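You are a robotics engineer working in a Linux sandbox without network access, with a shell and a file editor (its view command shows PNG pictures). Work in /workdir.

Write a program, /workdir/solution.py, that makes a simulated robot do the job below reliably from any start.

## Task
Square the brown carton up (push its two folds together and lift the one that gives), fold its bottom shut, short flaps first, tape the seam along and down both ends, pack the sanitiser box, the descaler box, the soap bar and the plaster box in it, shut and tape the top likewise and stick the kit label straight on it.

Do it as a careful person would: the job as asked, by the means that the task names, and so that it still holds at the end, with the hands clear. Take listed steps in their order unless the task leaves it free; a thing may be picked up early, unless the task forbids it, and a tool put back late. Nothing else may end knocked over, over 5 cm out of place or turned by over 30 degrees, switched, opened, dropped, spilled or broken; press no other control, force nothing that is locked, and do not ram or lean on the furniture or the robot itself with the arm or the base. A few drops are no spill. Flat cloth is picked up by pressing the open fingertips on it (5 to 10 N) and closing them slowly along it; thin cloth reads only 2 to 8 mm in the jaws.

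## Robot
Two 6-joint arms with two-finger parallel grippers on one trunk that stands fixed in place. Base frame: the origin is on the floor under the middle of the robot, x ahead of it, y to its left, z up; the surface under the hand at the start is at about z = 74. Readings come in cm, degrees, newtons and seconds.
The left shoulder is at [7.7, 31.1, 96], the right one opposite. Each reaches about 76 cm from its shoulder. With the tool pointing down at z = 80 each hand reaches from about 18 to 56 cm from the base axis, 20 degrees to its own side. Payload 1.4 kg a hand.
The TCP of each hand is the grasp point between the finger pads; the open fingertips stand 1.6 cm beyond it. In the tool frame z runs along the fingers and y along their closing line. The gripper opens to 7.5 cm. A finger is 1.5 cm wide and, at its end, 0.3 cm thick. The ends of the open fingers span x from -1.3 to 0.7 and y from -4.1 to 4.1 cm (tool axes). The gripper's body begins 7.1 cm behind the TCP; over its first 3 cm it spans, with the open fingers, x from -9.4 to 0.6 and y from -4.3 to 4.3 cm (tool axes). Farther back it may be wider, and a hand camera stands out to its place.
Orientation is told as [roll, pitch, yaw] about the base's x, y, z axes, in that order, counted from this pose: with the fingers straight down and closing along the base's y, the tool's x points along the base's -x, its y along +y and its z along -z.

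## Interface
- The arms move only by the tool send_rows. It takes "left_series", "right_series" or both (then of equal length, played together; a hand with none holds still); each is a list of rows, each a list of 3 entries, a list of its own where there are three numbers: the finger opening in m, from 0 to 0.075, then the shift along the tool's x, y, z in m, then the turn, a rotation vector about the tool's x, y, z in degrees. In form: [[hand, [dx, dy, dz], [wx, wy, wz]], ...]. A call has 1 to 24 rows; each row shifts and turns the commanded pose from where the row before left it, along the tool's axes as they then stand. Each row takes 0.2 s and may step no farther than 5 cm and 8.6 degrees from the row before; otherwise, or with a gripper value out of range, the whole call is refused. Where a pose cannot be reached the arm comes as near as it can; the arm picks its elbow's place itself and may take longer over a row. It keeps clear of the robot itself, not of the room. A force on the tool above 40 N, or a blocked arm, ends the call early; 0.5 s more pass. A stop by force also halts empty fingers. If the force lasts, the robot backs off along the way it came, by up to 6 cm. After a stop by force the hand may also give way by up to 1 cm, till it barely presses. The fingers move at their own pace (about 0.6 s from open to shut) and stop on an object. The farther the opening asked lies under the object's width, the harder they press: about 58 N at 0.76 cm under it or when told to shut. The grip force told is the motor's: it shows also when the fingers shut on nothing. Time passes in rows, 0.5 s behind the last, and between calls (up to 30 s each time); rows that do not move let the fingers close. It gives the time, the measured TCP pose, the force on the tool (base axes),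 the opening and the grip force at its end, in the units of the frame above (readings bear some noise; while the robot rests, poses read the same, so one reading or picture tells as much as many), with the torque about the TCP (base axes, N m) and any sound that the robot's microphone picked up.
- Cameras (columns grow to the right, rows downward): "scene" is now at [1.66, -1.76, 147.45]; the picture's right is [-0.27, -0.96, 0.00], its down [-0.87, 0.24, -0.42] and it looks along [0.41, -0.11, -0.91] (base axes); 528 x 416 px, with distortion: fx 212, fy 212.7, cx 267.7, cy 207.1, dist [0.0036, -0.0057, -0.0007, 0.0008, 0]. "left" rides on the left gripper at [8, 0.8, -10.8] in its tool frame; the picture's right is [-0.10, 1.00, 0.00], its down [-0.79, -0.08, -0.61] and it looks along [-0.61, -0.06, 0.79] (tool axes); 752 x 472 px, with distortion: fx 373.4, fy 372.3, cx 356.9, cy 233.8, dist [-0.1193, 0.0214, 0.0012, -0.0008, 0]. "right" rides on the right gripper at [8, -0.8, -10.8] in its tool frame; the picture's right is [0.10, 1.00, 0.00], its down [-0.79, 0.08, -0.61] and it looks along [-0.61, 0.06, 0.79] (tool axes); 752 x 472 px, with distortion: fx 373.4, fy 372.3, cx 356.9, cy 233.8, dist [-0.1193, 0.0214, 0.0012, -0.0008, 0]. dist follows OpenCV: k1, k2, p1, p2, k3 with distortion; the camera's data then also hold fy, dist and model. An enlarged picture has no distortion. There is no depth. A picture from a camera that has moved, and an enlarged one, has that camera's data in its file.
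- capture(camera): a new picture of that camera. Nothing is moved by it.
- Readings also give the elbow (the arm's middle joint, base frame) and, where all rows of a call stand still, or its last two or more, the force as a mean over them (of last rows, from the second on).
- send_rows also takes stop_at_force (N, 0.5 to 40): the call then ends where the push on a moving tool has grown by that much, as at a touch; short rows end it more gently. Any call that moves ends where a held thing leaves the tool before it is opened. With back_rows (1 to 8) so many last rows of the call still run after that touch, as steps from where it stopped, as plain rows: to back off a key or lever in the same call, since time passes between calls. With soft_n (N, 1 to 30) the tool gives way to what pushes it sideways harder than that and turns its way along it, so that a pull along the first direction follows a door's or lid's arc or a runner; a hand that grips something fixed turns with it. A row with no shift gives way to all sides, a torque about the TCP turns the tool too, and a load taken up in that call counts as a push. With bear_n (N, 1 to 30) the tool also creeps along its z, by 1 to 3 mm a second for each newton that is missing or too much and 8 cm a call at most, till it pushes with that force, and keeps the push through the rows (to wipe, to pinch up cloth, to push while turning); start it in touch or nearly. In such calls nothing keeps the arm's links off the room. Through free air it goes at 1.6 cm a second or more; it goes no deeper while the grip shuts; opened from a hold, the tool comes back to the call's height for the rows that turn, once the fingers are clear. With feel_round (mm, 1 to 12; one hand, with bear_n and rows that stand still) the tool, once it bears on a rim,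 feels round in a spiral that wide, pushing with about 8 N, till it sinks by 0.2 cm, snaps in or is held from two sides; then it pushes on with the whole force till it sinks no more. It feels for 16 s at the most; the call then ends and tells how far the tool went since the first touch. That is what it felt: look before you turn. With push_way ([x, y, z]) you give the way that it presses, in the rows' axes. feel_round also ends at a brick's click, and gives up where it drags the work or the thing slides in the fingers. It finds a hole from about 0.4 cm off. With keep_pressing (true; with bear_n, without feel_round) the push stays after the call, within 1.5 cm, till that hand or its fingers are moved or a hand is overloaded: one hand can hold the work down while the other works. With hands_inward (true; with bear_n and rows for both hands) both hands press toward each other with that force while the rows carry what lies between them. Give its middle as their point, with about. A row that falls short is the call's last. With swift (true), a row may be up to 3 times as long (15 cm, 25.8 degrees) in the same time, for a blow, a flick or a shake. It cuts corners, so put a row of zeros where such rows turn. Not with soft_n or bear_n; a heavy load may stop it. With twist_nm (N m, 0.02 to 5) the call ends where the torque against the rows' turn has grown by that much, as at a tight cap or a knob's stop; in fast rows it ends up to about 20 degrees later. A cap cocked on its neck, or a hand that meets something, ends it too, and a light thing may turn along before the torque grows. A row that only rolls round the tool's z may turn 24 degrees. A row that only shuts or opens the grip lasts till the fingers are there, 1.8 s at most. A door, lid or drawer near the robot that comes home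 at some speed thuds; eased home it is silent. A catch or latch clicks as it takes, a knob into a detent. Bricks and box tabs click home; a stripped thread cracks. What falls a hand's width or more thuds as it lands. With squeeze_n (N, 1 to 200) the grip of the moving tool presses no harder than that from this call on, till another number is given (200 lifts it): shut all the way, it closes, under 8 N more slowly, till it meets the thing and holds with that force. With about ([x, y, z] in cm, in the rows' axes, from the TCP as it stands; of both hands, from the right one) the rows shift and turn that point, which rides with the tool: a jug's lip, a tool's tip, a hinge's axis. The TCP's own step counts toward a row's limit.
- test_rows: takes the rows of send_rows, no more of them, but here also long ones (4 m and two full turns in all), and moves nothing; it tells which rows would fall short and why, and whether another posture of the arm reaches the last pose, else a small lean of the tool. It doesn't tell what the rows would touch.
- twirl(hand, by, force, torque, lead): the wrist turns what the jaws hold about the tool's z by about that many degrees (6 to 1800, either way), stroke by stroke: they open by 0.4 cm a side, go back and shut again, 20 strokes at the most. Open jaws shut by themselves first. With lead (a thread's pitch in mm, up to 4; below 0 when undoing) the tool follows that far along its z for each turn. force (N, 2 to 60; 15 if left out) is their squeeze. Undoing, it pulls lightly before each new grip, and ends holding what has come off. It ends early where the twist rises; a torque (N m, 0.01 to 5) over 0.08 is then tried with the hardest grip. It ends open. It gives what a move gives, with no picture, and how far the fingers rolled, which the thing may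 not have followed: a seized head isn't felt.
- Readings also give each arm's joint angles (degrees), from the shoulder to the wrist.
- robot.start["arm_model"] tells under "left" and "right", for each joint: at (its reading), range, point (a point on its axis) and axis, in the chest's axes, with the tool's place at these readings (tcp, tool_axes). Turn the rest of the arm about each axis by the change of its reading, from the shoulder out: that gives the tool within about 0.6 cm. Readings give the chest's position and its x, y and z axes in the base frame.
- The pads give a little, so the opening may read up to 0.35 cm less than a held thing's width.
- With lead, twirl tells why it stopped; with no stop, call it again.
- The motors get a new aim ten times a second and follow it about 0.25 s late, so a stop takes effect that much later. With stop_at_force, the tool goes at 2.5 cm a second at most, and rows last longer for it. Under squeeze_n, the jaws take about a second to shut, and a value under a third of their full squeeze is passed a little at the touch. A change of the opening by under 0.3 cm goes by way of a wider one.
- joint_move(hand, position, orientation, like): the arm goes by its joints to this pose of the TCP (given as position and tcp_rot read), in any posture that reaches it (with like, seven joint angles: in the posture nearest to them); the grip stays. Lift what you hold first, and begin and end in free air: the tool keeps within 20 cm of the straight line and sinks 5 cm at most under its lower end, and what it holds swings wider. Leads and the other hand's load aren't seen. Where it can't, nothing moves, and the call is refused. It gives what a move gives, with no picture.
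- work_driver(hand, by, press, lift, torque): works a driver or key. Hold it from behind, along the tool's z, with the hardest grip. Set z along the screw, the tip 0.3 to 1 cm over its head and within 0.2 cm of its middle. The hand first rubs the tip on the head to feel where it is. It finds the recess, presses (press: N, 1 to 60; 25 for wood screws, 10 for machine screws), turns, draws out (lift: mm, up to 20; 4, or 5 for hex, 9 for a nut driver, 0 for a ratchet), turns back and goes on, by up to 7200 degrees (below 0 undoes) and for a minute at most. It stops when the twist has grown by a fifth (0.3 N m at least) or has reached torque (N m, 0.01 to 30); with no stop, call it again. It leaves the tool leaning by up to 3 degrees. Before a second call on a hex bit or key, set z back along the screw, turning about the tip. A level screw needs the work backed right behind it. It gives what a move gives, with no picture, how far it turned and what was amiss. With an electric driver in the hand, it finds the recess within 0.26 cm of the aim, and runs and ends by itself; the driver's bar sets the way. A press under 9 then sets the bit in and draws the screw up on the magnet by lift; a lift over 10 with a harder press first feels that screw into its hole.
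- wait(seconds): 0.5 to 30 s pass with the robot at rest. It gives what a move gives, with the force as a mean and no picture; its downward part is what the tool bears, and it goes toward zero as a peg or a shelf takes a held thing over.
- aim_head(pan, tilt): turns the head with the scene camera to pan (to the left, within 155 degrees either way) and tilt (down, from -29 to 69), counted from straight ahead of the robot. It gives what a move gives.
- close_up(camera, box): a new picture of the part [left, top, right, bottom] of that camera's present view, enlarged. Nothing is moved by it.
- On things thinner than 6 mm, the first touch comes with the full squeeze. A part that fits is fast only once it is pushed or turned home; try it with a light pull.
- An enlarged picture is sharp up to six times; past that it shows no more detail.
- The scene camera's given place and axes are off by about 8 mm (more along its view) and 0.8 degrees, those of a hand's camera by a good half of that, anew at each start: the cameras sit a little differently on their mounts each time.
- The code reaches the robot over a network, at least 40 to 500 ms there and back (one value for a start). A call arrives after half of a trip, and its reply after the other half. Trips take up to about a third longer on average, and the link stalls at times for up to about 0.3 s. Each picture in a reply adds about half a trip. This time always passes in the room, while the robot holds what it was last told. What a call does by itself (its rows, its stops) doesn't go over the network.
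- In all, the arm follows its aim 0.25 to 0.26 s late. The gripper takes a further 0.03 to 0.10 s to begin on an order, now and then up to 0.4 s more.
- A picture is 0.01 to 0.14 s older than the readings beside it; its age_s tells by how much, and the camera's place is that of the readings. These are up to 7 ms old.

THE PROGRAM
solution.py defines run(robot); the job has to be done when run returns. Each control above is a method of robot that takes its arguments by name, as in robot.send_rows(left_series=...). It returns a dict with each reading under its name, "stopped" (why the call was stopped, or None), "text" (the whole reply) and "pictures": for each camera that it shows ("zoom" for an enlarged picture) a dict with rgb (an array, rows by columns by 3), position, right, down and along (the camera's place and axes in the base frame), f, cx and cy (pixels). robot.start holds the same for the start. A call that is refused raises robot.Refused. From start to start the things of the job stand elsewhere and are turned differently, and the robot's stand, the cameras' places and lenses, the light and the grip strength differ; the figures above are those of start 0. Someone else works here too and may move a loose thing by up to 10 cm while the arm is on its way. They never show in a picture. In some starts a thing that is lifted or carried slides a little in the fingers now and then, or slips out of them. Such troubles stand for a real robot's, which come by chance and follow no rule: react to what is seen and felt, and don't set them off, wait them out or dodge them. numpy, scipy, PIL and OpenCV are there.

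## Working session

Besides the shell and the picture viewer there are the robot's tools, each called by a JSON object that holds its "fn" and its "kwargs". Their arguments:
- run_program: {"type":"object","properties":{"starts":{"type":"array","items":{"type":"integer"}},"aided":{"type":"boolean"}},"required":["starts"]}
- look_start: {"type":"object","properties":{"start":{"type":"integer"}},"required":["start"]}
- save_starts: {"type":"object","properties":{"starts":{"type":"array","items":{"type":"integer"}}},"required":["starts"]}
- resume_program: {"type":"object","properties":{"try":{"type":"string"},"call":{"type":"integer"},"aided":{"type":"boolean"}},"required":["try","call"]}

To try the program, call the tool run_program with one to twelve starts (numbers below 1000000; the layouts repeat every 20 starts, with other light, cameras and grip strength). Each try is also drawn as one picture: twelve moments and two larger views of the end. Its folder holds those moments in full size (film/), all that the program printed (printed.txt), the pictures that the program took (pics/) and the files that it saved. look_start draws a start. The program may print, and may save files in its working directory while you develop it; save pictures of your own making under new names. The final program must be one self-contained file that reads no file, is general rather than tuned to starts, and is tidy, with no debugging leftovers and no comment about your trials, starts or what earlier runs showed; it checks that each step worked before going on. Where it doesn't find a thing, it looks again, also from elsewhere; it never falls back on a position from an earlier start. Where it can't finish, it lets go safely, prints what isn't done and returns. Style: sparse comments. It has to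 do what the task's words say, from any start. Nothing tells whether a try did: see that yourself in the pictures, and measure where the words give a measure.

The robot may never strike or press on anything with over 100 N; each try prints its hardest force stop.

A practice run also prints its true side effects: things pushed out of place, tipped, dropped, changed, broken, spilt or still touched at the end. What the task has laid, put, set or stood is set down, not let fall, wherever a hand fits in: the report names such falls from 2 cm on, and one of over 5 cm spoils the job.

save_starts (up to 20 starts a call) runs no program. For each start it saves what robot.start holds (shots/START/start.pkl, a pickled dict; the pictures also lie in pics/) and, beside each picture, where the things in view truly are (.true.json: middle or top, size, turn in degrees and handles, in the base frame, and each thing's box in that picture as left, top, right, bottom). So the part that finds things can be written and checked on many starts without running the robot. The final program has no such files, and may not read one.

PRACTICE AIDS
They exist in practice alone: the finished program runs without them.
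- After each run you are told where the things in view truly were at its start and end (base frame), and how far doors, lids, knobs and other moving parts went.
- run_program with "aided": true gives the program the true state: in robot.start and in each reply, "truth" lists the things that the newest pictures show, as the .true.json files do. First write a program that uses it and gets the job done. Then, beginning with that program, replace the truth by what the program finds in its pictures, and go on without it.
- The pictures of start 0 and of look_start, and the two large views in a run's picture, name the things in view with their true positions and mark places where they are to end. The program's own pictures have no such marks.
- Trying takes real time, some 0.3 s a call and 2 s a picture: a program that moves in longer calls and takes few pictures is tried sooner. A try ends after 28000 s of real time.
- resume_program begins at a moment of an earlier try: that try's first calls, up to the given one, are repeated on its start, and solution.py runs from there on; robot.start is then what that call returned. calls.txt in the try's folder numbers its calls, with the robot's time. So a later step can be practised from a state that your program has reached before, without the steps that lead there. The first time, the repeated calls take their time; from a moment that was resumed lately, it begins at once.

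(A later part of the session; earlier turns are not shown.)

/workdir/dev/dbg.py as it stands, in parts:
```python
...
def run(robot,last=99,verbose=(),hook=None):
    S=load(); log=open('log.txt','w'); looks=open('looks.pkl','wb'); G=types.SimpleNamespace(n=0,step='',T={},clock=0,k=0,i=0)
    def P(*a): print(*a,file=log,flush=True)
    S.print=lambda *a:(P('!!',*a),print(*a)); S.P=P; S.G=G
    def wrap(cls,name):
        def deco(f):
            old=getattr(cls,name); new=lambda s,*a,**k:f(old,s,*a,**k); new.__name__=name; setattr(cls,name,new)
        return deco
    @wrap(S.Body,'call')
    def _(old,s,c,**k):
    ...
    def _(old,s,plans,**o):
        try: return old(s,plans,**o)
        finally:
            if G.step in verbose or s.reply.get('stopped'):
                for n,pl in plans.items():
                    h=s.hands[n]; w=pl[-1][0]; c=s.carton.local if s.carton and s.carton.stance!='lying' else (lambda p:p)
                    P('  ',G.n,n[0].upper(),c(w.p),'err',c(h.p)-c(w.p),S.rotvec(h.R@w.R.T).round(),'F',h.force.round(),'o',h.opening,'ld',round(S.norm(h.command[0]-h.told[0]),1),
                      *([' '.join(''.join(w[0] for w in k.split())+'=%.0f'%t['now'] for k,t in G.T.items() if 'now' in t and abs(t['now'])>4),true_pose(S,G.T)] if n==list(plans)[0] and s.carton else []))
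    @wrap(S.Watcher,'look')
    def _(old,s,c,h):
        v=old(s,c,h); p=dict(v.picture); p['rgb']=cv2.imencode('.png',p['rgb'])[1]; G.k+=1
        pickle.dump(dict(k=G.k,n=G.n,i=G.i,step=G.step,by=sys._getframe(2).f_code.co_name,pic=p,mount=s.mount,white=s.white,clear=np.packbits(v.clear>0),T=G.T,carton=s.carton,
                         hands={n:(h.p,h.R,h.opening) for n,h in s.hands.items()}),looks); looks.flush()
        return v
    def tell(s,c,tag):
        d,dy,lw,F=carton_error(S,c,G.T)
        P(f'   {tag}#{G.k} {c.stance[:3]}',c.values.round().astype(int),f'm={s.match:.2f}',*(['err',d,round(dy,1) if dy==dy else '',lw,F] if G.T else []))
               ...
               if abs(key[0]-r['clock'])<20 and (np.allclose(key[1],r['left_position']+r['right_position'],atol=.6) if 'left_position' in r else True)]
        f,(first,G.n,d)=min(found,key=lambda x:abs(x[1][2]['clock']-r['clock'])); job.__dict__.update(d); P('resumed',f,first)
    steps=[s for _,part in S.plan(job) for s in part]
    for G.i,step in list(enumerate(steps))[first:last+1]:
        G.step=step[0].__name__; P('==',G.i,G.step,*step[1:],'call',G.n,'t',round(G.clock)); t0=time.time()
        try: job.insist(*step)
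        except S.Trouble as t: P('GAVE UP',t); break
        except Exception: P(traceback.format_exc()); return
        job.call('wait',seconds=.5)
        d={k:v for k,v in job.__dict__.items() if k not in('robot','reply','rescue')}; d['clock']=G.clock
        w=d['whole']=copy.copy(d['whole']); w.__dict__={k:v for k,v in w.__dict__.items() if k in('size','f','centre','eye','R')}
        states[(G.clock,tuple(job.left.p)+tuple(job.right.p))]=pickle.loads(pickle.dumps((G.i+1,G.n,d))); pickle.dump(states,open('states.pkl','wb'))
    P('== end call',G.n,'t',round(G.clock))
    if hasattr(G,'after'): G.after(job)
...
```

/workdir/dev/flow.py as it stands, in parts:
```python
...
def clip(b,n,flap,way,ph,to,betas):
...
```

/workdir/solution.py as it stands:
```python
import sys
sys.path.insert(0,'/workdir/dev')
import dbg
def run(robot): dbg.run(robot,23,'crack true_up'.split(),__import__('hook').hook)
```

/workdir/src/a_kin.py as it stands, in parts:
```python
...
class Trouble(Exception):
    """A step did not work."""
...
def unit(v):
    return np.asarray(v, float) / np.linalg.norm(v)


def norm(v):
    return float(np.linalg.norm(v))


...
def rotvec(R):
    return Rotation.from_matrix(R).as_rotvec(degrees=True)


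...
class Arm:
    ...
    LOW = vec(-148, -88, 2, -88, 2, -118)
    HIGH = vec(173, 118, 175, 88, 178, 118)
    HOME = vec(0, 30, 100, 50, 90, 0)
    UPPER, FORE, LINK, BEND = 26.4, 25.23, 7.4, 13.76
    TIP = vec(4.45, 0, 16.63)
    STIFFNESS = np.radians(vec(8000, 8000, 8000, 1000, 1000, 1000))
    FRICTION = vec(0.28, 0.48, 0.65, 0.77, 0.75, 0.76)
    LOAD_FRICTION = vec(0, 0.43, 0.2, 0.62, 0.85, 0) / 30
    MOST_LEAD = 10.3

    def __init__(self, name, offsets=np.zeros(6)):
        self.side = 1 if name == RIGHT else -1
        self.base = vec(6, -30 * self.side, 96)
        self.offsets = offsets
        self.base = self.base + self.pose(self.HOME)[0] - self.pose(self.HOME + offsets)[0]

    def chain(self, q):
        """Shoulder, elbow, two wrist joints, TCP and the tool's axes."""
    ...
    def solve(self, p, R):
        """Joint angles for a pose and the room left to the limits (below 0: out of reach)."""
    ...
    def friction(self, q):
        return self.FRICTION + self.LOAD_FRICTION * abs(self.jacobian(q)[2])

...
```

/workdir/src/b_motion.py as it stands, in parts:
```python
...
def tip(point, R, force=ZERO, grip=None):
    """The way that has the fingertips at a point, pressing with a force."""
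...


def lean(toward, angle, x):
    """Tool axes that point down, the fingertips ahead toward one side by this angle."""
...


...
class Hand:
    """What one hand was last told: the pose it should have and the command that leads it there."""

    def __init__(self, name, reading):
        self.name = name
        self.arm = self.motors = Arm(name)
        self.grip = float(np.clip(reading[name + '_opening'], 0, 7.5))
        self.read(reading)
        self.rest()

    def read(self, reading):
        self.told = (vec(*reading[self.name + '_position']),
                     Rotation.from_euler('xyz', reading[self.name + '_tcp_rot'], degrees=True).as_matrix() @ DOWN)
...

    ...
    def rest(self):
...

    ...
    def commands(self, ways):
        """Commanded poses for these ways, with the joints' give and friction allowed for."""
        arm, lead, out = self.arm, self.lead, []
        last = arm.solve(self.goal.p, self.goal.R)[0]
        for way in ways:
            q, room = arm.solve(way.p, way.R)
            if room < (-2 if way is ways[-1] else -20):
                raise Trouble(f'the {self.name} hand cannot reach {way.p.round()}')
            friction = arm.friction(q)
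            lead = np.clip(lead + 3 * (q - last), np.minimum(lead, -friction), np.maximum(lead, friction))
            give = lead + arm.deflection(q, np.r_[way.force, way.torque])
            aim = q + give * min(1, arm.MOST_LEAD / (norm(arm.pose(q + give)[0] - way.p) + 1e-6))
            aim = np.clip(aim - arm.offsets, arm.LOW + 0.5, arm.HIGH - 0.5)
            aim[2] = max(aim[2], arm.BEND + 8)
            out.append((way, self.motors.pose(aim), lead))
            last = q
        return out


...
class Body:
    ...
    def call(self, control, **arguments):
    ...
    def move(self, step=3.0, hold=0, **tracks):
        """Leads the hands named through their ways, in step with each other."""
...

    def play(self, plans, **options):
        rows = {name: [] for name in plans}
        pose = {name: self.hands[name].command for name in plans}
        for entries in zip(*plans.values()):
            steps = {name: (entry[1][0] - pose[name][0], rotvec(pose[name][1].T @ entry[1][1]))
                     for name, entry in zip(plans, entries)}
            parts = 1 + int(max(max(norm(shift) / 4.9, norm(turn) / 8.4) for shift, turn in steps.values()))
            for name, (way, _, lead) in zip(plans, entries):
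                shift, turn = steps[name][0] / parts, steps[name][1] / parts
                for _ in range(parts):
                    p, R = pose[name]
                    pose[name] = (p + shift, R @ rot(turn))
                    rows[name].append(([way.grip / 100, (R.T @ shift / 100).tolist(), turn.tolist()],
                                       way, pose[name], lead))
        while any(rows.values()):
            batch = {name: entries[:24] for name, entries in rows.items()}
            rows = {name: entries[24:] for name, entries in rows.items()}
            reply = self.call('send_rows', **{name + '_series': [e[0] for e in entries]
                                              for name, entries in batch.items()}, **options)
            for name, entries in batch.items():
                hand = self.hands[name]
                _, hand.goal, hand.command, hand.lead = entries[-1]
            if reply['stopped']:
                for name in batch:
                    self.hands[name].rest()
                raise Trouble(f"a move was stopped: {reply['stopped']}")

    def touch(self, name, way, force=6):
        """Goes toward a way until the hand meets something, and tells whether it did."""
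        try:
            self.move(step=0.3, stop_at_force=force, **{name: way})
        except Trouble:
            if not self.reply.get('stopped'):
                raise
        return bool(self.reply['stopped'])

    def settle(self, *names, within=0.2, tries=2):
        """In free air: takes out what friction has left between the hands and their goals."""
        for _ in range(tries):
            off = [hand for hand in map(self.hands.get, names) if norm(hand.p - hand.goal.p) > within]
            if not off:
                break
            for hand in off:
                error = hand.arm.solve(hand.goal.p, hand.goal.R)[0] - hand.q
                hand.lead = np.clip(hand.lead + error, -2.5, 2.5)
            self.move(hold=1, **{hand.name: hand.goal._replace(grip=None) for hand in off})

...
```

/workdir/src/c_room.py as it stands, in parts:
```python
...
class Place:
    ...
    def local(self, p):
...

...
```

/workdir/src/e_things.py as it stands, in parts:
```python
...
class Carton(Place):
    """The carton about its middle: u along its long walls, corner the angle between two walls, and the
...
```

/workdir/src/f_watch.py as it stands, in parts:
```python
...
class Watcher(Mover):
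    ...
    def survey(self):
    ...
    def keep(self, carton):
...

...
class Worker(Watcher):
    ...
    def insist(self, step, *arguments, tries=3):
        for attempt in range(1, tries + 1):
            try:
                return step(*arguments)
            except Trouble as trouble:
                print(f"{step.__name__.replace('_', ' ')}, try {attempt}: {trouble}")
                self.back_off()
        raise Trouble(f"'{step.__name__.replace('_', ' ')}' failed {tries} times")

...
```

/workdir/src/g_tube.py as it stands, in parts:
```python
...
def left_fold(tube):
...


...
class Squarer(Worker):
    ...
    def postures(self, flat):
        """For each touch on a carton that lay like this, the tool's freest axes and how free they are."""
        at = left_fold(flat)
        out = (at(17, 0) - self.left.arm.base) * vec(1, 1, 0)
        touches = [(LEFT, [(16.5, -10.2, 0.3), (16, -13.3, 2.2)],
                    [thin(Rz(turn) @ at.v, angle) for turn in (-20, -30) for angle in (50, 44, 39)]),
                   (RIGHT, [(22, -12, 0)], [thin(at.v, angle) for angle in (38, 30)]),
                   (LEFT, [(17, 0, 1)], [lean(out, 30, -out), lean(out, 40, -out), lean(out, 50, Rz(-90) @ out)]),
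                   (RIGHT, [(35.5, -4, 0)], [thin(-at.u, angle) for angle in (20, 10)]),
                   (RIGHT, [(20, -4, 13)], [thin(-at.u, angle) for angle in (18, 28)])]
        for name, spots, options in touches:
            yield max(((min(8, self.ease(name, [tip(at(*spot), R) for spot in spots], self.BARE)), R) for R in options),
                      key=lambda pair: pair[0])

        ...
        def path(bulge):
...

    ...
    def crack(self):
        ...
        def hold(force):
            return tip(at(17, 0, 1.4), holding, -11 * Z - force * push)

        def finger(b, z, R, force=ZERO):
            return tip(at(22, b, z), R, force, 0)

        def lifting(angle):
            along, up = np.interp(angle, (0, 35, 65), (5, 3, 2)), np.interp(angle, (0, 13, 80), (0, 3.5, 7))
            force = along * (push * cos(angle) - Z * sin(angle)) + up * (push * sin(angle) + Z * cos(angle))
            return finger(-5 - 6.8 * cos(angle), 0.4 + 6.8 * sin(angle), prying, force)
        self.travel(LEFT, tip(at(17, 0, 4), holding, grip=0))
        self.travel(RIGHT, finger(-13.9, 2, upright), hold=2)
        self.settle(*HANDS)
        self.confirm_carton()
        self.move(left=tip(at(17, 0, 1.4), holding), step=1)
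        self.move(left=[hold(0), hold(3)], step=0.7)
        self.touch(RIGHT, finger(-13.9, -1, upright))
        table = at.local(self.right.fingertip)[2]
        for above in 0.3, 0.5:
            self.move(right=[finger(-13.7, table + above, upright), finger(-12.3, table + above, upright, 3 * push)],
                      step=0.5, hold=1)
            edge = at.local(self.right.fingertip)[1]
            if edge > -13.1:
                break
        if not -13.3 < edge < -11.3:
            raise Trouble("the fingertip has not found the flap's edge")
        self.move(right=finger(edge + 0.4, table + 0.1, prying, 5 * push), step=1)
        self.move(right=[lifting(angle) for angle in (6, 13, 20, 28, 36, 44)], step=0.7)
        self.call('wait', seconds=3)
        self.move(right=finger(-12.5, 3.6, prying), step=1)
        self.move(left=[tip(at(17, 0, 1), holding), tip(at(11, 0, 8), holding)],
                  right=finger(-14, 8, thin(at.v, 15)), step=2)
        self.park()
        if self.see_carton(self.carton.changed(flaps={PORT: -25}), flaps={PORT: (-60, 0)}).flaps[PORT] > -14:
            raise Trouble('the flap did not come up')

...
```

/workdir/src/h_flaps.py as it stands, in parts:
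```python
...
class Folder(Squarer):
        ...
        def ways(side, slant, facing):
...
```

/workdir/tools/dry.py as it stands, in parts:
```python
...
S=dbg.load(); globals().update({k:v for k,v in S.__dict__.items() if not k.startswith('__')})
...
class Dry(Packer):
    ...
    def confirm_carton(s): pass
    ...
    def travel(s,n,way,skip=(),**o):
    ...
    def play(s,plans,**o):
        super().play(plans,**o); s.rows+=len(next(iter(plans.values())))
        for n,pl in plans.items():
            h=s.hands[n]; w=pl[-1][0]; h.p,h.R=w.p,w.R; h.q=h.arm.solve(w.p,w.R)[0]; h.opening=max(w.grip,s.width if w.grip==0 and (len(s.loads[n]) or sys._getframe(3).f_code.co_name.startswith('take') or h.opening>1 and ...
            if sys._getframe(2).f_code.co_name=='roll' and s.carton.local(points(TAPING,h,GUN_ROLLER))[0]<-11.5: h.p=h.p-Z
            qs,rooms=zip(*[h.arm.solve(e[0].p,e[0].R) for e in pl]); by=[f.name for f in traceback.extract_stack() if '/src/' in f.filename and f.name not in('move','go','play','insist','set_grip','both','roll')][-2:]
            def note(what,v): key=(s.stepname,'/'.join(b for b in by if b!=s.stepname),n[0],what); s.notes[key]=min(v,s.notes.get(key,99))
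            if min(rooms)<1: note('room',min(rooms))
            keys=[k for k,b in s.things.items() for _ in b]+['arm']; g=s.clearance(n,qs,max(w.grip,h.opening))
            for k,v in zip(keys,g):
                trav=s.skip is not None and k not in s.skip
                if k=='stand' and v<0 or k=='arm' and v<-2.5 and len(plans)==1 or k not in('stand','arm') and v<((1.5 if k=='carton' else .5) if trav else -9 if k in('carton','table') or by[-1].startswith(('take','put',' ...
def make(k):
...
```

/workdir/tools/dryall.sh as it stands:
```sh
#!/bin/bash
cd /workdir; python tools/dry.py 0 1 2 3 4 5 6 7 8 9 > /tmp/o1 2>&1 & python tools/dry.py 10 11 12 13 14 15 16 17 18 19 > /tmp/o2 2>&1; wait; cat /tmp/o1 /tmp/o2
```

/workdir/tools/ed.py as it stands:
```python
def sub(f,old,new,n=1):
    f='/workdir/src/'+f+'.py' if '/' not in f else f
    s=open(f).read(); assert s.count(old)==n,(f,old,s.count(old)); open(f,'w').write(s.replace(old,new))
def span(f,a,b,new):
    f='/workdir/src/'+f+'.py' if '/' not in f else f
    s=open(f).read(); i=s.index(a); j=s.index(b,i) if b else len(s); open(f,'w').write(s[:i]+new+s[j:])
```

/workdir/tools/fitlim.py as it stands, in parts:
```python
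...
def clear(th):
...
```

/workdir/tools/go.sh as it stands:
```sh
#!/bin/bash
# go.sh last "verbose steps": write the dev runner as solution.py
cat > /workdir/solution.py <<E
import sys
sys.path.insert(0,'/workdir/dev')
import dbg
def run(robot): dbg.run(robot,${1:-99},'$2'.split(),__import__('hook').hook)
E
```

```bash
cd /workdir; for s in 0 10; do sed 's/  */ /g;s/\[ /[/g;s/ \]/]/g;s/bw=178//;s/up\[.*//' runs/106_start$s/log.txt | awk '/flat#31/{p=1} p{print} /!! crack, try 1/{n=1} n&&/flat#/{exit}' | cut -c1-150; done
```

```text
 flat#31 lyi [46 -21 -90 4 0 0 0 0] m=0.95 err [-0. -0.2 -0.1] 0.1 2.0 [None, 0, None, 0]
 66 L [45.2 -19.8 78.9] err [-0.5 0. -0.2] [0. 1. -1.] F [-3. 2. 1.] o 0.0 ld 0.7  C[45.7 -19.4 72.] -90 
 67 R [31.9 -25.6 77.4] err [-0.3 -0.1 -0.2] [-1. 0. -0.] F [0. -0. 1.] o 0.0 ld 0.5  C[45.7 -19.4 72.] -90 
 68 L [45.2 -19.8 78.9] err [-0.2 -0.2 0.1] [-1. 0. -0.] F [-2. 3. 1.] o 0.0 ld 0.7  C[45.7 -19.4 72.] -90 
 68 R [31.9 -25.6 77.4] err [-0.3 -0.1 -0.2] [-1. 0. -0.] F [-1. -0. 0.] o 0.0 ld 0.2
 69 L [45.2 -19.8 78.9] err [0. -0.1 0.] [-0. -0. 0.] F [-2. 2. 1.] o 0.0 ld 0.7  C[45.7 -19.4 72.] -90 
 69 R [31.9 -25.6 77.4] err [-0.3 -0.1 -0.2] [-1. 0. -0.] F [-0. -1. 0.] o 0.0 ld 0.3
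 71 L [45.2 -19.8 76.3] err [0.1 -0.1 0.4] [-0. -0. 0.] F [-2. 2. 2.] o 0.0 ld 1.0  C[45.7 -19.4 72.] -90 
 72 L [45.2 -19.8 76.3] err [0. -0.4 0.5] [-1. -1. -0.] F [0. 1. 2.] o 0.0 ld 0.0  C[45.7 -19.4 72.] -90 
!! crack, try 1: a move was stopped: stopped in row 11 (left hand): the arm was blocked (hand on something outside); the commanded pose is now the mea
 73 L [45.2 -20.2 76.8] err [0. -0. 0.] [0. -0. 0.] F [1. -1. 1.] o 0.0 ld 0.1  C[45.7 -19.4 72.] -90 
 73 R [31.7 -25.7 77.2] err [-0.6 -0.2 -0.4] [-1. 1. -1.] F [0. -0. -0.] o 0.0 ld 0.2
 74 L [45.2 -20.2 76.8] err [0. 0. 0.] [0. -0. 0.] F [0. 0. 0.] o 0.0 ld 0.1  C[45.7 -19.4 72.] -90 
 74 R [31.1 -25.9 76.9] err [-0.4 -0.3 -0.3] [-1. 0. -1.] F [0. -0. 0.] o 0.0 ld 0.3
 75 L [45.2 -20.2 76.8] err [0.3 -0.3 0.6] [-1. -1. 0.] F [-0. -0. 0.] o 1.53 ld 0.6  C[45.7 -19.4 72.] -90 
 76 L [42.5 -16.8 83.1] err [-0.4 0.4 -1.2] [2. -0. -1.] F [2. -2. -2.] o 1.54 ld 1.9  C[45.5 -19.2 72.] -90 
 77 R [31.1 -25.9 76.9] err [-0.4 -0.2 -0.3] [-1. 0. -1.] F [0. -0. 0.] o 1.52 ld 0.3  C[45.5 -19.2 72.] -90 
 78 R [30.8 -25.8 84.6] err [0.1 -0.2 0.] [-1. -1. -1.] F [0. -1. -0.] o 1.52 ld 0.6  C[45.5 -19.2 72.] -90 
 80 L [26. 47. 102.] err [-0.3 0. 0.7] [2. 0. 1.] F [1. 0. -1.] o 1.54 ld 0.9  C[45.5 -19.2 72.] -90 
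 81 R [26. -47. 102.] err [-0.4 0.4 0.4] [-1. -1. -2.] F [0. 0. -0.] o 1.52 ld 0.5  C[45.5 -20.5 74.6] -90 
 flat#33 lyi [46 -21 -90 4 0 0 0 0] m=0.95 err [-0.1 -0.2 -0.1] -0.0 2.0 [None, 0, None, 0]
 flat#31 lyi [46 -17 -81 4 0 0 0 0] m=0.95 err [-0.3 -0.2 -0.1] -0.0 2.0 [None, 0, None, None]
 66 L [45.4 -16. 79.1] err [-0.2 -0.1 0.] [0. 0. 0.] F [-3. 3. 0.] o 0.0 ld 0.8  C[45.5 -15.4 72.] -80 
 67 R [33. -23.9 77.4] err [-0.2 -0.1 -0.1] [-0. 0. -0.] F [-0. -0. 1.] o 0.0 ld 0.6  C[45.5 -15.4 72.] -80 
 68 L [45.4 -16. 79.1] err [0.2 -0.4 0.3] [-1. -1. 0.] F [-1. -0. 1.] o 0.0 ld 1.1  C[45.5 -15.4 72.] -80 
 68 R [33. -23.9 77.4] err [-0.1 -0.1 -0.1] [-0. -0. -0.] F [1. -0. 2.] o 0.0 ld 0.5
 69 L [45.4 -16. 79.1] err [0.2 -0.3 0.3] [-1. -1. 0.] F [0. 0. 1.] o 0.0 ld 1.5  C[45.5 -15.4 72.] -80 
 71 L [45.4 -16. 76.5] err [-0.1 -0. 0.6] [-0. -0. 0.] F [-2. -1. 3.] o 0.0 ld 2.3  C[45.5 -15.5 72.] -81 
 72 L [45.4 -16. 76.5] err [-0.6 -0.4 0.1] [-0. 0. -0.] F [-1. 3. 14.] o 0.0 ld 10.4  C[45.6 -15.5 71.9] -80 
 73 R [33. -23.9 74.4] err [-0.2 -0.1 1.1] [-0. 0. -0.] F [-0. -0. 3.] o 0.0 ld 0.0  C[45.6 -15.5 71.9] -80 
 74 R [34.6 -23.6 75.8] err [1.5 0.6 0.4] [2. -3. -0.] F [-2. -1. 1.] o 0.0 ld 1.0  C[47.2 -14.7 72.] -79 
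!! crack, try 1: the fingertip has not found the flap's edge
 75 L [45.2 -16.3 77.2] err [3.3 -2.7 9.4] [-11. -11. 2.] F [3. -2. 0.] o 0.0 ld 9.4  C[47.6 -14.5 72.] -78 
 75 R [36.1 -23. 76.2] err [0.4 0.1 0.] [0. -1. -0.] F [-1. -1. 0.] o 0.0 ld 0.5
 76 L [48.5 -19.1 86.6] err [1.6 -0.7 10.2] [-11. -11. 2.] F [2. -3. -0.] o 0.0 ld 8.5  C[47.7 -14.5 72.] -77 
 76 R [36.5 -22.9 76.3] err [0.2 0. 0.1] [0. -0. -0.] F [-2. -1. 0.] o 0.0 ld 0.8
 77 R [36.5 -22.9 76.3] err [0.2 0.1 0.1] [0. -0. -0.] F [-2. -1. 0.] o 1.5 ld 0.7  C[48.4 -14.1 72.] -77 
 78 R [36.2 -23. 84.4] err [0.1 0. 0.1] [0. -0. -0.] F [0. -1. -2.] o 1.5 ld 0.8  C[48.4 -14.1 72.] -77 
 80 L [26. 47. 102.] err [-2. -0.5 -6.6] [-10. -12. 2.] F [1. 0. 0.] o 0.0 ld 6.8  C[48.4 -14.1 72.] -77 
 81 R [26. -47. 102.] err [0.2 0.1 0.] [0. -1. -2.] F [0. 0. -1.] o 1.5 ld 0.8  C[48.7 -15.4 74.6] -76 
 flat#35 lyi [49 -16 -77 4 0 0 0 0] m=0.95 err [-0.3 -0.2 -0.1] 0.2 2.0 [None, 0, None, None]
```

```bash
cd /workdir; cat > /tmp/b1.py <<'E'
import sys; sys.path.insert(0,'/workdir/tools'); from dry import *
for k,pl in (0,(45.7,-20.8,-90)),(10,(46,-17,-81)),(6,(47,-20,-91)),(6,(46.3,-20,-91)),(8,(47,-18,-88)):
    s=make(k); s.survey(); s.keep(Carton(LYING,(*pl,3.5,0,0,0,0))); at=left_fold(s.carton)
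    _, prying, holding, _, _ = (R for _, R in s.postures(s.carton)); push=unit(at(17, 0) - at(22, -12))
    s.travel(LEFT,tip(at(17,0,4),holding,grip=0)); s.move(left=tip(at(17,0,1.4),holding),step=1); h=s.left
    w=tip(at(17,0,1.4),holding,-11*Z-3*push,0); (_,c,l),=h.commands([w]); q=h.arm.solve(w.p,w.R)[0]
    print(k,holding[:,2].round(2),holding[:,0].round(2),'q',q,'dq',h.arm.solve(*c)[0]-q,'lead',c[0]-w.p,norm(c[0]-w.p).__round__(1),'rot',norm(rotvec(c[1]@w.R.T)).__round__(1))
E
python /tmp/b1.py;  for s in 6 8 15; do grep -A3 "76\.[0-9]\] err.* L\|L .* 76\.[0-9]\] err" runs/106_start$s/log.txt | grep " L " | sed 's/  */ /g;s/\[ /[/g;s/ \]/]/g;s/bw=178//;s/up\[.*//' | grep " 7[56].[0-9]\] err" | head -5; echo; done
```

```text
 59 L [40.5 -9. 76.1] err [-0.7 0. 0.5] [-0. 1. -0.] F [-2. 3. 12.] o 0.0 ld 6.3  C[42.2 -14.1 71.9] -70 
 60 L [45.7 -13.4 76.1] err [0.3 0.1 0.6] [-1. -0. 0.] F [-5. 4. 9.] o 0.0 ld 4.9  C[46.3 -18.7 71.9] 89 
 71 L [45.9 -19. 76.3] err [0. -0.1 0.3] [-1. -0. 0.] F [-3. 2. 2.] o 0.0 ld 1.3  C[46.3 -18.7 72.] 89 
 72 L [45.9 -19. 76.3] err [-0.2 -0.5 0.4] [-1. -0. -0.] F [0. 1. 1.] o 0.0 ld 0.0  C[46.3 -18.7 72.] 89 
 73 L [45.7 -19.5 76.7] err [0. -0. 0.] [-0. 0. 0.] F [1. -0. 1.] o 0.0 ld 0.1  C[46.3 -18.7 72.] 89 

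 59 L [37.7 -2.2 76.2] err [-0.5 0.1 0.4] [0. 1. -0.] F [0. 2. 14.] o 0.02 ld 4.7  C[42.4 -11. 71.9] -86 
 60 L [41.8 -7.6 76.2] err [-0.3 0.1 0.5] [-0. 1. -0.] F [-5. 5. 10.] o 0.02 ld 3.4  C[46.4 -16.3 71.9] -87 
 71 L [46. -16.8 76.5] err [0.2 -0.2 0.8] [-1. -0. 0.] F [-0. -1. 3.] o 0.02 ld 2.7  C[46.6 -16.5 72.] -87 
 72 L [46. -16.8 76.5] err [-0.3 -0.3 0.5] [-0. -0. -0.] F [-2. 4. 14.] o 0.02 ld 10.6  C[46.6 -16.5 71.9] -87 
 91 L [49. -16. 76.3] err [2.8 -2.8 9.] [-10. -10. -0.] F [-3. 2. 2.] o 0.02 ld 11.4  C[49.6 -15.6 72.] -84 

 58 L [43. 0.2 76.2] err [-0.6 -0.2 0.5] [-0. 1. -0.] F [-0. 2. 12.] o 0.03 ld 4.9  C[42.7 -9.4 73.3] 22 
 59 L [45.6 -5.5 76.2] err [0. -0.1 0.6] [-1. -0. 0.] F [-5. 5. 9.] o 0.03 ld 3.6  C[39. -11.8 73.3] -27 
 68 L [34.4 -8.5 76.2] err [-0.7 -0.2 0.5] [-0. 1. -0.] F [-1. 2. 12.] o 0.03 ld 5.3  C[38.9 -11.8 73.3] -27 
 69 L [45.8 -7.6 76.2] err [-0.5 0.3 0.5] [-0. 2. -0.] F [-7. 4. 9.] o 0.03 ld 4.3  C[45.7 -13.5 73.3] -79 
 80 L [45.3 -13.3 76.6] err [0. 0.1 0.5] [0. -0. 0.] F [-1. 0. 3.] o 0.03 ld 2.4  C[45.9 -13.6 73.3] -79 
Traceback (most recent call last):
  File "/tmp/b1.py", line 5, in <module>
    s.travel(LEFT,tip(at(17,0,4),holding,grip=0)); s.move(left=tip(at(17,0,1.4),holding),step=1); h=s.left
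                                                   ~~~~~~^^^^^^^^^^^^^^^^^^^^^^^^^^^^^^^^^^^^^^^
  File "/workdir/src/b_motion.py", line 126, in move
    self.play({name: self.hands[name].commands(ways + ways[-1:] * hold) for name, ways in dense.items()},
    ~~~~~~~~~^^^^^^^^^^^^^^^^^^^^^^^^^^^^^^^^^^^^^^^^^^^^^^^^^^^^^^^^^^^^^^^^^^^^^^^^^^^^^^^^^^^^^^^^^^^^
  File "/workdir/tools/dry.py", line 41, in play
    h=s.hands[n]; w=pl[-1][0]; h.p,h.R=w.p,w.R; h.q=h.arm.solve(w.p,w.R)[0]; h.opening=max(w.grip,s.width if w.grip==0 and (len(s.loads[n]) or sys._getframe(3).f_code.co_name.startswith('take') or h.opening>1 and sys._getframe(2).f_code.co_name.startswith(('take','go'))) else 0)
                                                                                                                                               ~~~~~~~~~~~~~^^^
ValueError: call stack is not deep enough
```

```bash
cd /workdir; sed -i 's/sys._getframe(3).f_code.co_name.startswith(.take.)/traceback.extract_stack(limit=4)[0].name.startswith("take")/' tools/dry.py; python /tmp/b1.py
```

```text
Traceback (most recent call last):
  File "/tmp/b1.py", line 5, in <module>
    s.travel(LEFT,tip(at(17,0,4),holding,grip=0)); s.move(left=tip(at(17,0,1.4),holding),step=1); h=s.left
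                                                   ~~~~~~^^^^^^^^^^^^^^^^^^^^^^^^^^^^^^^^^^^^^^^
  File "/workdir/src/b_motion.py", line 126, in move
    self.play({name: self.hands[name].commands(ways + ways[-1:] * hold) for name, ways in dense.items()},
    ~~~~~~~~~^^^^^^^^^^^^^^^^^^^^^^^^^^^^^^^^^^^^^^^^^^^^^^^^^^^^^^^^^^^^^^^^^^^^^^^^^^^^^^^^^^^^^^^^^^^^
  File "/workdir/tools/dry.py", line 49, in play
    if k=='stand' and v<0 or k=='arm' and v<-2.5 and len(plans)==1 or k not in('stand','arm') and v<((1.5 if k=='carton' else .5) if trav else -9 if k in('carton','table') or by[-1].startswith(('take','put','stick')) and k not in('wall','leaflet') else .3): note(k,v)
                                                                                                                                                                               ~~^^^^
IndexError: list index out of range
```

```bash
cd /workdir; sed -i "s/'both','roll')\]\[-2:\]/'both','roll')][-2:] or ['']/" tools/dry.py; python /tmp/b1.py
```

```text
0 [ 0.5 -0.6 -0.6] [-0.8 -0.6  0. ] q [ 46.9  63.4  79.9 -13.2  86.1  86.8] dq [ 1.2  4.8  1.8  8.8 -1.1 -1.1] lead [-5.2  3.4 -8.3] 10.4 rot 15.5
10 [ 0.4 -0.5 -0.8] [-0.5  0.6 -0.6] q [49.5 63.2 64.4 12.5 90.   0. ] dq [ 1.3  5.1  3.2  6.5 -1.9  1.3] lead [-5.8  3.8 -7.7] 10.4 rot 15.1
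6 [ 0.5 -0.6 -0.6] [-0.8 -0.6  0. ] q [ 45.5  63.8  79.1 -12.7  86.2  86.8] dq [ 1.2  4.8  1.8  8.8 -1.1 -1.1] lead [-5.3  3.3 -8.3] 10.4 rot 15.5
6 [ 0.5 -0.6 -0.6] [-0.8 -0.6  0. ] q [ 46.   63.   80.9 -13.7  86.1  86.7] dq [ 1.2  4.8  1.8  8.9 -1.1 -1.1] lead [-5.3  3.3 -8.3] 10.4 rot 15.6
8 [ 0.4 -0.5 -0.8] [-0.5  0.6 -0.6] q [49.4 67.1 56.4 16.5 90.   0. ] dq [ 1.3  5.   3.2  6.6 -1.8  1.2] lead [-5.6  3.8 -7.8] 10.4 rot 15.0
```

```bash
cd /workdir; cat > /tmp/b2.py <<'E'
import sys; sys.path.insert(0,'/workdir/tools'); import dry; from dry import *
Arm.MOST_LEAD=11; old=Dry.play; seen={}
def play(s,plans,**o):
    old(s,plans,**o)
    for n,pl in plans.items():
        h=s.hands[n]; w,c,_=pl[-1]; dq=h.arm.solve(*c)[0]-h.arm.solve(w.p,w.R)[0]; key=(s.stepname,n[0]); v=abs(dq[3:]).max()
        if v>max(5.5,seen.get(key,(0,))[0]): seen[key]=(v,dq,round(norm(c[0]-w.p),1),round(norm(rotvec(c[1]@w.R.T))),w.force)
Dry.play=play
for k in 2,8:
    seen.clear(); dry.LAST=10 if k==2 else 3; one(k)
    for key,v in seen.items(): print(key,*v[1:])
E
python /tmp/b2.py
```

```text
2 TROUBLE 10 tape the gun's handle is not in the jaws ['tape', 'ready_gun', 'shift_gun']
2 spot [ 43. -18.] -25 slides 0 [] 4s
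     crack travel r carton 1.3
('crack', 'l') [ 1.4  5.4  3.4  7.1 -2.   1.4] 11.0 16 [ -2.6  -1.6 -11. ]
('crack', 'r') [ 0.   0.2 -0.7 -6.3 -2.2  1.1] 3.2 7 [4.3 2.6 0. ]
('open_up', 'l') [-0.1  5.2  0.9  0.2 -9.9  1. ] 7.4 11 [  1.3  -2.7 -12. ]
('true_up', 'l') [ 2.4 -1.3  1.3  1.1 -6.4  1.1] 4.3 8 [-4.6 -1.9  0. ]
('true_up', 'r') [ 0.4  0.9 -1.9 -6.5 -0.6  3.7] 4.1 9 [4.6 1.9 0. ]
('start_near_flap', 'r') [1.1 2.8 2.8 6.9 0.8 2.8] 6.0 15 [-4.   1.8 -5. ]
('shut_short_flaps', 'r') [ 1.1 -0.8  1.8  6.2 -2.7  0.7] 3.8 8 [-4.   1.8 -1.1]
8 spot [ 43. -18.] -25 slides 1 [([46.0, -18.0], -90.0)] 2s
     crack travel r carton 1.3
('crack', 'l') [ 1.3  5.4  3.4  7.1 -2.1  1.3] 11.1 16 [ -2.8  -1.2 -11. ]
('crack', 'r') [ 0.4  0.1 -0.8 -7.1 -0.   1.8] 3.8 8 [4.6 1.9 0. ]
('open_up', 'l') [ 0.1  5.3  0.9  0.6 -9.2  0.8] 7.5 11 [  0.8  -2.9 -12. ]
```

```bash
cd /workdir; sed 's/  */ /g;s/\[ /[/g;s/ \]/]/g;s/bw=178//;s/up\[.*//' runs/106_start6/log.txt | awk '/flat#33/{p=1} p{print} /!! crack, try 2/{exit}' | cut -c1-130; grep -h "ld 1[0-9]" runs/106_start*/log.txt | sed 's/  */ /g' | cut -c1-110 | grep "F \[.* 1[0-9]\.\]"
```

```text
 flat#33 lyi [46 -20 -91 4 0 0 0 0] m=0.95 err [-0.1 -0.3 -0.1] 0.1 2.0 [None, 0, None, None]
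 84 L [45.7 -18.9 79.1] err [-0.2 -0.1 -0.8] [1. 1. -0.] F [-3. 4. 0.] o 0.01 ld 0.5  C[46.1 -18.5 72.] 89 
 85 R [32.3 -24.3 77.4] err [-0.8 -0.2 0.1] [0. 0. -0.] F [0. -1. 1.] o 0.0 ld 0.8  C[46.1 -18.5 72.] 89 
 86 L [45.7 -18.9 79.1] err [-0. -0.2 -0.7] [0. 0. 0.] F [2. -2. -0.] o 0.01 ld 0.8  C[46.1 -18.5 72.] 89 
 86 R [32.3 -24.3 77.4] err [-0.6 -0. -0.3] [0. 1. -0.] F [-2. -1. -0.] o 0.0 ld 1.0
 87 L [45.7 -18.9 79.1] err [-0.3 0.3 -1.5] [1. 1. 0.] F [2. -3. -1.] o 0.01 ld 2.3  C[46.1 -18.5 72.] 89 
 87 R [32.3 -24.3 77.4] err [0.1 0. -0.1] [-0. -0. -0.] F [-1. -1. 1.] o 0.0 ld 0.9
 89 L [45.7 -18.9 76.5] err [0. -0.4 0.7] [-1. -0. 0.] F [-1. 0. 4.] o 0.01 ld 3.3  C[46.4 -18.9 72.] 89 
 90 L [45.7 -18.9 76.5] err [-0.5 -0.8 0.4] [-1. -0. -1.] F [0. 2. 14.] o 0.01 ld 10.9  C[46.5 -19.1 71.9] 89 
 91 R [32.3 -24.3 74.4] err [-1. -0. 1.1] [-0. 2. -0.] F [-1. -0. 4.] o 0.0 ld 0.0  C[46.5 -19.1 71.9] 89 
 92 R [33.9 -24.4 75.8] err [2. 0.2 0.5] [0. -4. 0.] F [-2. 0. 1.] o 0.0 ld 0.6  C[48.4 -18.6 72.] -89 
!! crack, try 2: the fingertip has not found the flap's edge
 72 L [ 45.4 -16. 76.5] err [-0.6 -0.4 0.1] [-0. 0. -0.] F [-1. 3. 14.] o 0.0 ld 10.4 bw=178 C[ 45.6 -15.5 71.
 81 L [ 45.3 -13.3 76.6] err [-0.5 -0.2 0.2] [-0. 0. -0.] F [ 1. 2. 16.] o 0.03 ld 10.3 bw=178 C[ 45.9 -13.6 7
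 133 L [ 46.6 -12.8 76.5] err [-0.4 -0.4 0.3] [-1. -0. -0.] F [-0. 3. 13.] o 0.0 ld 10.5 bw=178 C[ 47.4 -13.2 
 90 L [ 45.7 -18.9 76.5] err [-0.5 -0.8 0.4] [-1. -0. -1.] F [ 0. 2. 14.] o 0.01 ld 10.9 bw=178 C[ 46.5 -19.1 
 72 L [ 46. -16.8 76.5] err [-0.3 -0.3 0.5] [-0. -0. -0.] F [-2. 4. 14.] o 0.02 ld 10.6 bw=178 C[ 46.6 -16.5 7
```

```bash
cd /workdir; sed -i 's/traceback.extract_stack(limit=4)\[0\].name.startswith("take")/any(f.name.startswith("take") for f in traceback.extract_stack(limit=5))/' tools/dry.py; python /tmp/b2.py | grep "tape\|bend\|TROU"
```

```text
2 TROUBLE 10 tape the roller has not come to the near edge []
('tape', 'r') [ 1.3 -2.2 -1.1  6.5 -5.8  6.5] 4.5 11 [-4.8  2.2  4.5]
('tape', 'l') [ 0.2  5.2  3.9 10.1 -0.1  0.5] 11.3 19 [  0.   0. -17.]
```

```bash
cd /workdir; cat > /tmp/e1.py <<'E'
from ed import *
sub('a_kin',"    MOST_LEAD = 10.3\n","")
sub('b_motion','''the command that leads it there."""
''','''the command that leads it there."""

    MOST_LEAD = 10.6
''')
sub('b_motion',"        self.read(reading)\n        self.rest()\n","        self.most_lead = self.MOST_LEAD\n        self.read(reading)\n        self.rest()\n")
sub('b_motion',"arm.MOST_LEAD /","self.most_lead /")
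span('b_motion',"        self.play({name: self.hands[name].commands","    def play(",'''        goals = {name: last.get(name, hand.goal) for name, hand in self.hands.items()}
        if self.play({name: self.hands[name].commands(ways + ways[-1:] * hold) for name, ways in dense.items()}, **options):
            return
        stop = self.reply['stopped']
        hand = self.left if LEFT in stop else self.right
        goal = goals[hand.name]
        if 'blocked' not in stop or norm(goal.force) < 7 or norm(goal.p - hand.p) > 2.5 or hand.most_lead < 7:
            raise Trouble(f'a move was stopped: {stop}')
        # A hand that presses too hard counts as blocked, and both hands go slack: press again, more lightly.
        hand.most_lead *= 0.86
        self.move(step=1.5, **goals)

''')
span('b_motion',"            if reply['stopped']:","    def touch(",'''            if reply['stopped']:
                for hand in self.hands.values():
                    hand.rest()
                return False
        return True

''')
sub('b_motion','''    def play(self, plans, **options):
''','''    def play(self, plans, **options):
        """Sends the commands as rows, and tells whether all of them were played."""
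''')
span('b_motion',"                error = hand.arm.solve(hand.goal.p","            self.move(hold=1, **{hand.name",'''                error, friction = hand.arm.solve(hand.goal.p, hand.goal.R)[0] - hand.q, hand.arm.friction(hand.q)
                pull = hand.lead + error
                enough = np.sign(error) * np.clip(abs(pull), 0.85 * friction, 2.5)
                hand.lead = np.where(abs(error) > np.where(pull * error > 0, 0.1, 0.25) * friction, enough, hand.lead)
''')
sub('f_watch',"""        for attempt in range(1, tries + 1):
            try:""","""        self.left.most_lead = self.right.most_lead = Hand.MOST_LEAD
        for attempt in range(1, tries + 1):
            try:""")
sub('g_tube',"(LEFT, [(17, 0, 1)], [lean(out, 30, -out), lean(out, 40, -out), lean(out, 50, Rz(-90) @ out)]),","(LEFT, [(16, -2, 1)], [lean(out, angle, -out) for angle in (30, 38, 44)]),")
sub('g_tube',"out = (at(17, 0) - self.left","out = (at(16, -2) - self.left")
sub('g_tube',"unit(at(17, 0) - at(22, -12))","unit(at(16, -2) - at(22, -12))")
sub('g_tube',"return tip(at(17, 0, 1.4), holding, -11 * Z - force * push)","return tip(at(16, -2, 1.5), holding, -11 * Z - force * push)")
span('g_tube',"        self.travel(LEFT, tip(at(17, 0, 4)","        for above in 0.3, 0.5:",'''        self.travel(LEFT, tip(at(16, -2, 4), holding, grip=0))
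        self.travel(RIGHT, finger(-13.9, 1.5, upright), hold=2)
        self.settle(*HANDS)
        self.confirm_carton()
        self.touch(RIGHT, finger(-13.9, -1, upright))
        table = at.local(self.right.fingertip)[2]
        self.move(left=tip(at(16, -2, 1.7), holding), step=1)
        self.move(left=[hold(0), hold(3)], step=0.7)
''')
sub('g_tube',"left=[tip(at(17, 0, 1), holding), tip(at(11, 0, 8), holding)]","left=[tip(at(16, -2, 1.5), holding), tip(at(10, 0, 8), holding)]")
sub('/workdir/tools/dry.py',"if len(pl)" if 0 else "        super().play(plans,**o); s.rows","        super().play(plans,**o); s.rows")
s=open('/workdir/tools/dry.py').read().replace("else .3): note(k,v)\n","else .3): note(k,v)\n        return True\n"); open('/workdir/tools/dry.py','w').write(s)
sub('/workdir/dev/dbg.py',"    @wrap(S.Watcher,'look')","""    @wrap(S.Body,'settle')
    def _(old,s,*n,**k):
        e=lambda:[round(10*S.norm(s.hands[m].p-s.hands[m].goal.p)) for m in n]; a=e(); old(s,*n,**k); G.settled+=[f'{m[0]}{x}>{y}' for m,x,y in zip(n,a,e())]
    @wrap(S.Watcher,'look')""")
sub('/workdir/dev/dbg.py',"clock=0,k=0,i=0)","clock=0,k=0,i=0,settled=[])")
sub('/workdir/dev/dbg.py',"        job.call('wait',seconds=.5)\n","        if G.settled: P('   settle',*G.settled); G.settled=[]\n        job.call('wait',seconds=.5)\n")
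sub('/workdir/dev/dbg.py',"            if G.step in verbose or s.reply.get('stopped'):","            if s.reply.get('stopped') and 'stop_at_force' not in o: P('   STOP',G.n,s.reply['stopped'][:90])\n            if G.step in verbose or s.reply.get('stopped') and 'stop_at_force' not in o:")
E
PYTHONPATH=tools python /tmp/e1.py; sed -n 108,135p src/b_motion.py; LAST=5 tools/dryall.sh
```

```text
        self.sounds += ''.join(line for line in self.reply['text'].splitlines() if line.startswith('heard'))
        for hand in self.hands.values():
            if hand.name + '_position' in self.reply:
                hand.read(self.reply)
        return self.reply

    def move(self, step=3.0, hold=0, **tracks):
        """Leads the hands named through their ways, in step with each other."""
        options = {key: tracks.pop(key) for key in list(tracks) if key not in HANDS}
        tracks = {name: [ways] if isinstance(ways, Way) else list(ways) for name, ways in tracks.items()}
        dense = {name: [] for name in tracks}
        last = {name: self.hands[name].goal for name in tracks}
        for i in range(max(map(len, tracks.values()))):
            goal = {name: self.hands[name].complete(ways[min(i, len(ways) - 1)], last[name])
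                    for name, ways in tracks.items()}
            count = 1 + int(max(max(norm(goal[n].p - last[n].p), norm(rotvec(last[n].R.T @ goal[n].R)) / 2,
                                    norm(goal[n].force - last[n].force) / 2) for n in tracks) / step)
            for name in tracks:
                dense[name] += [between(last[name], goal[name], (k + 1) / count) for k in range(count)]
                self.hands[name].grip = goal[name].grip
            last = goal
        goals = {name: last.get(name, hand.goal) for name, hand in self.hands.items()}
        if self.play({name: self.hands[name].commands(ways + ways[-1:] * hold) for name, ways in dense.items()}, **options):
            return
        stop = self.reply['stopped']
        hand = self.left if LEFT in stop else self.right
        goal = goals[hand.name]
        if 'blocked' not in stop or norm(goal.force) < 7 or norm(goal.p - hand.p) > 2.5 or hand.most_lead < 7:
0 spot [ 43. -18.] -25 slides 1 [([46.0, -20.0], -90.0)] 5s
     crack travel r carton 1.1
1 spot [ 42. -27.] -31 slides 1 [([44.0, -28.0], -100.0)] 7s
     crack travel r carton 1.1
2 spot [ 43. -18.] -25 slides 0 [] 2s
     crack travel r carton 1.1
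3 spot [ 43. -18.] -25 slides 1 [([50.0, -20.0], -90.0)] 3s
     crack travel r carton 1.1
4 spot [ 42. -18.] -25 slides 1 [([49.0, -22.0], -90.0)] 3s
     crack travel r carton 1.1
5 spot [ 39. -18.] -25 slides 1 [([45.0, -20.0], -100.0)] 5s
     crack travel r carton 1.1
6 spot [ 43. -18.] -25 slides 1 [([46.0, -20.0], -90.0)] 3s
     crack travel r carton 1.1
7 spot [ 43. -25.] -30 slides 1 [([45.0, -26.0], -95.0)] 4s
     crack travel r carton 1.1
8 spot [ 43. -18.] -25 slides 1 [([46.0, -18.0], -90.0)] 3s
     crack travel r carton 1.1
9 spot [ 42. -19.] -26 slides 1 [([48.0, -22.0], -90.0)] 3s
     crack travel r carton 1.1
10 spot [ 43. -18.] -25 slides 1 [([46.0, -14.0], -90.0)] 5s
     crack travel r carton 1.1
11 spot [ 40. -19.] -26 slides 1 [([45.0, -12.0], -85.0)] 7s
     crack travel r carton 1.1
12 spot [ 39. -25.] -30 slides 1 [([46.0, -20.0], -90.0)] 5s
     crack travel r carton 1.1
13 spot [ 44. -22.] -28 slides 1 [([47.0, -24.0], -90.0)] 3s
     crack travel r carton 1.1
14 spot [ 40. -18.] -25 slides 1 [([45.0, -18.0], -80.0)] 5s
     crack travel r carton 1.1
15 spot [ 43. -18.] -25 slides 2 [([46.0, -14.0], -90.0)] 4s
     crack travel r carton 1.1
16 spot [ 42. -21.] -27 slides 1 [([46.0, -24.0], -90.0)] 3s
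     crack travel r carton 1.1
17 spot [ 42. -18.] -25 slides 1 [([46.0, -24.0], -100.0)] 3s
     crack travel r carton 1.1
18 spot [ 42. -18.] -25 slides 1 [([46.0, -20.0], -90.0)] 3s
     crack travel r carton 1.1
19 spot [ 43. -18.] -25 slides 2 [([45.0, -14.0], -90.0)] 5s
     crack travel r carton 1.1
```

```bash
cd /workdir; tools/go.sh 23 "crack true_up"
```

```text
(no output)
```

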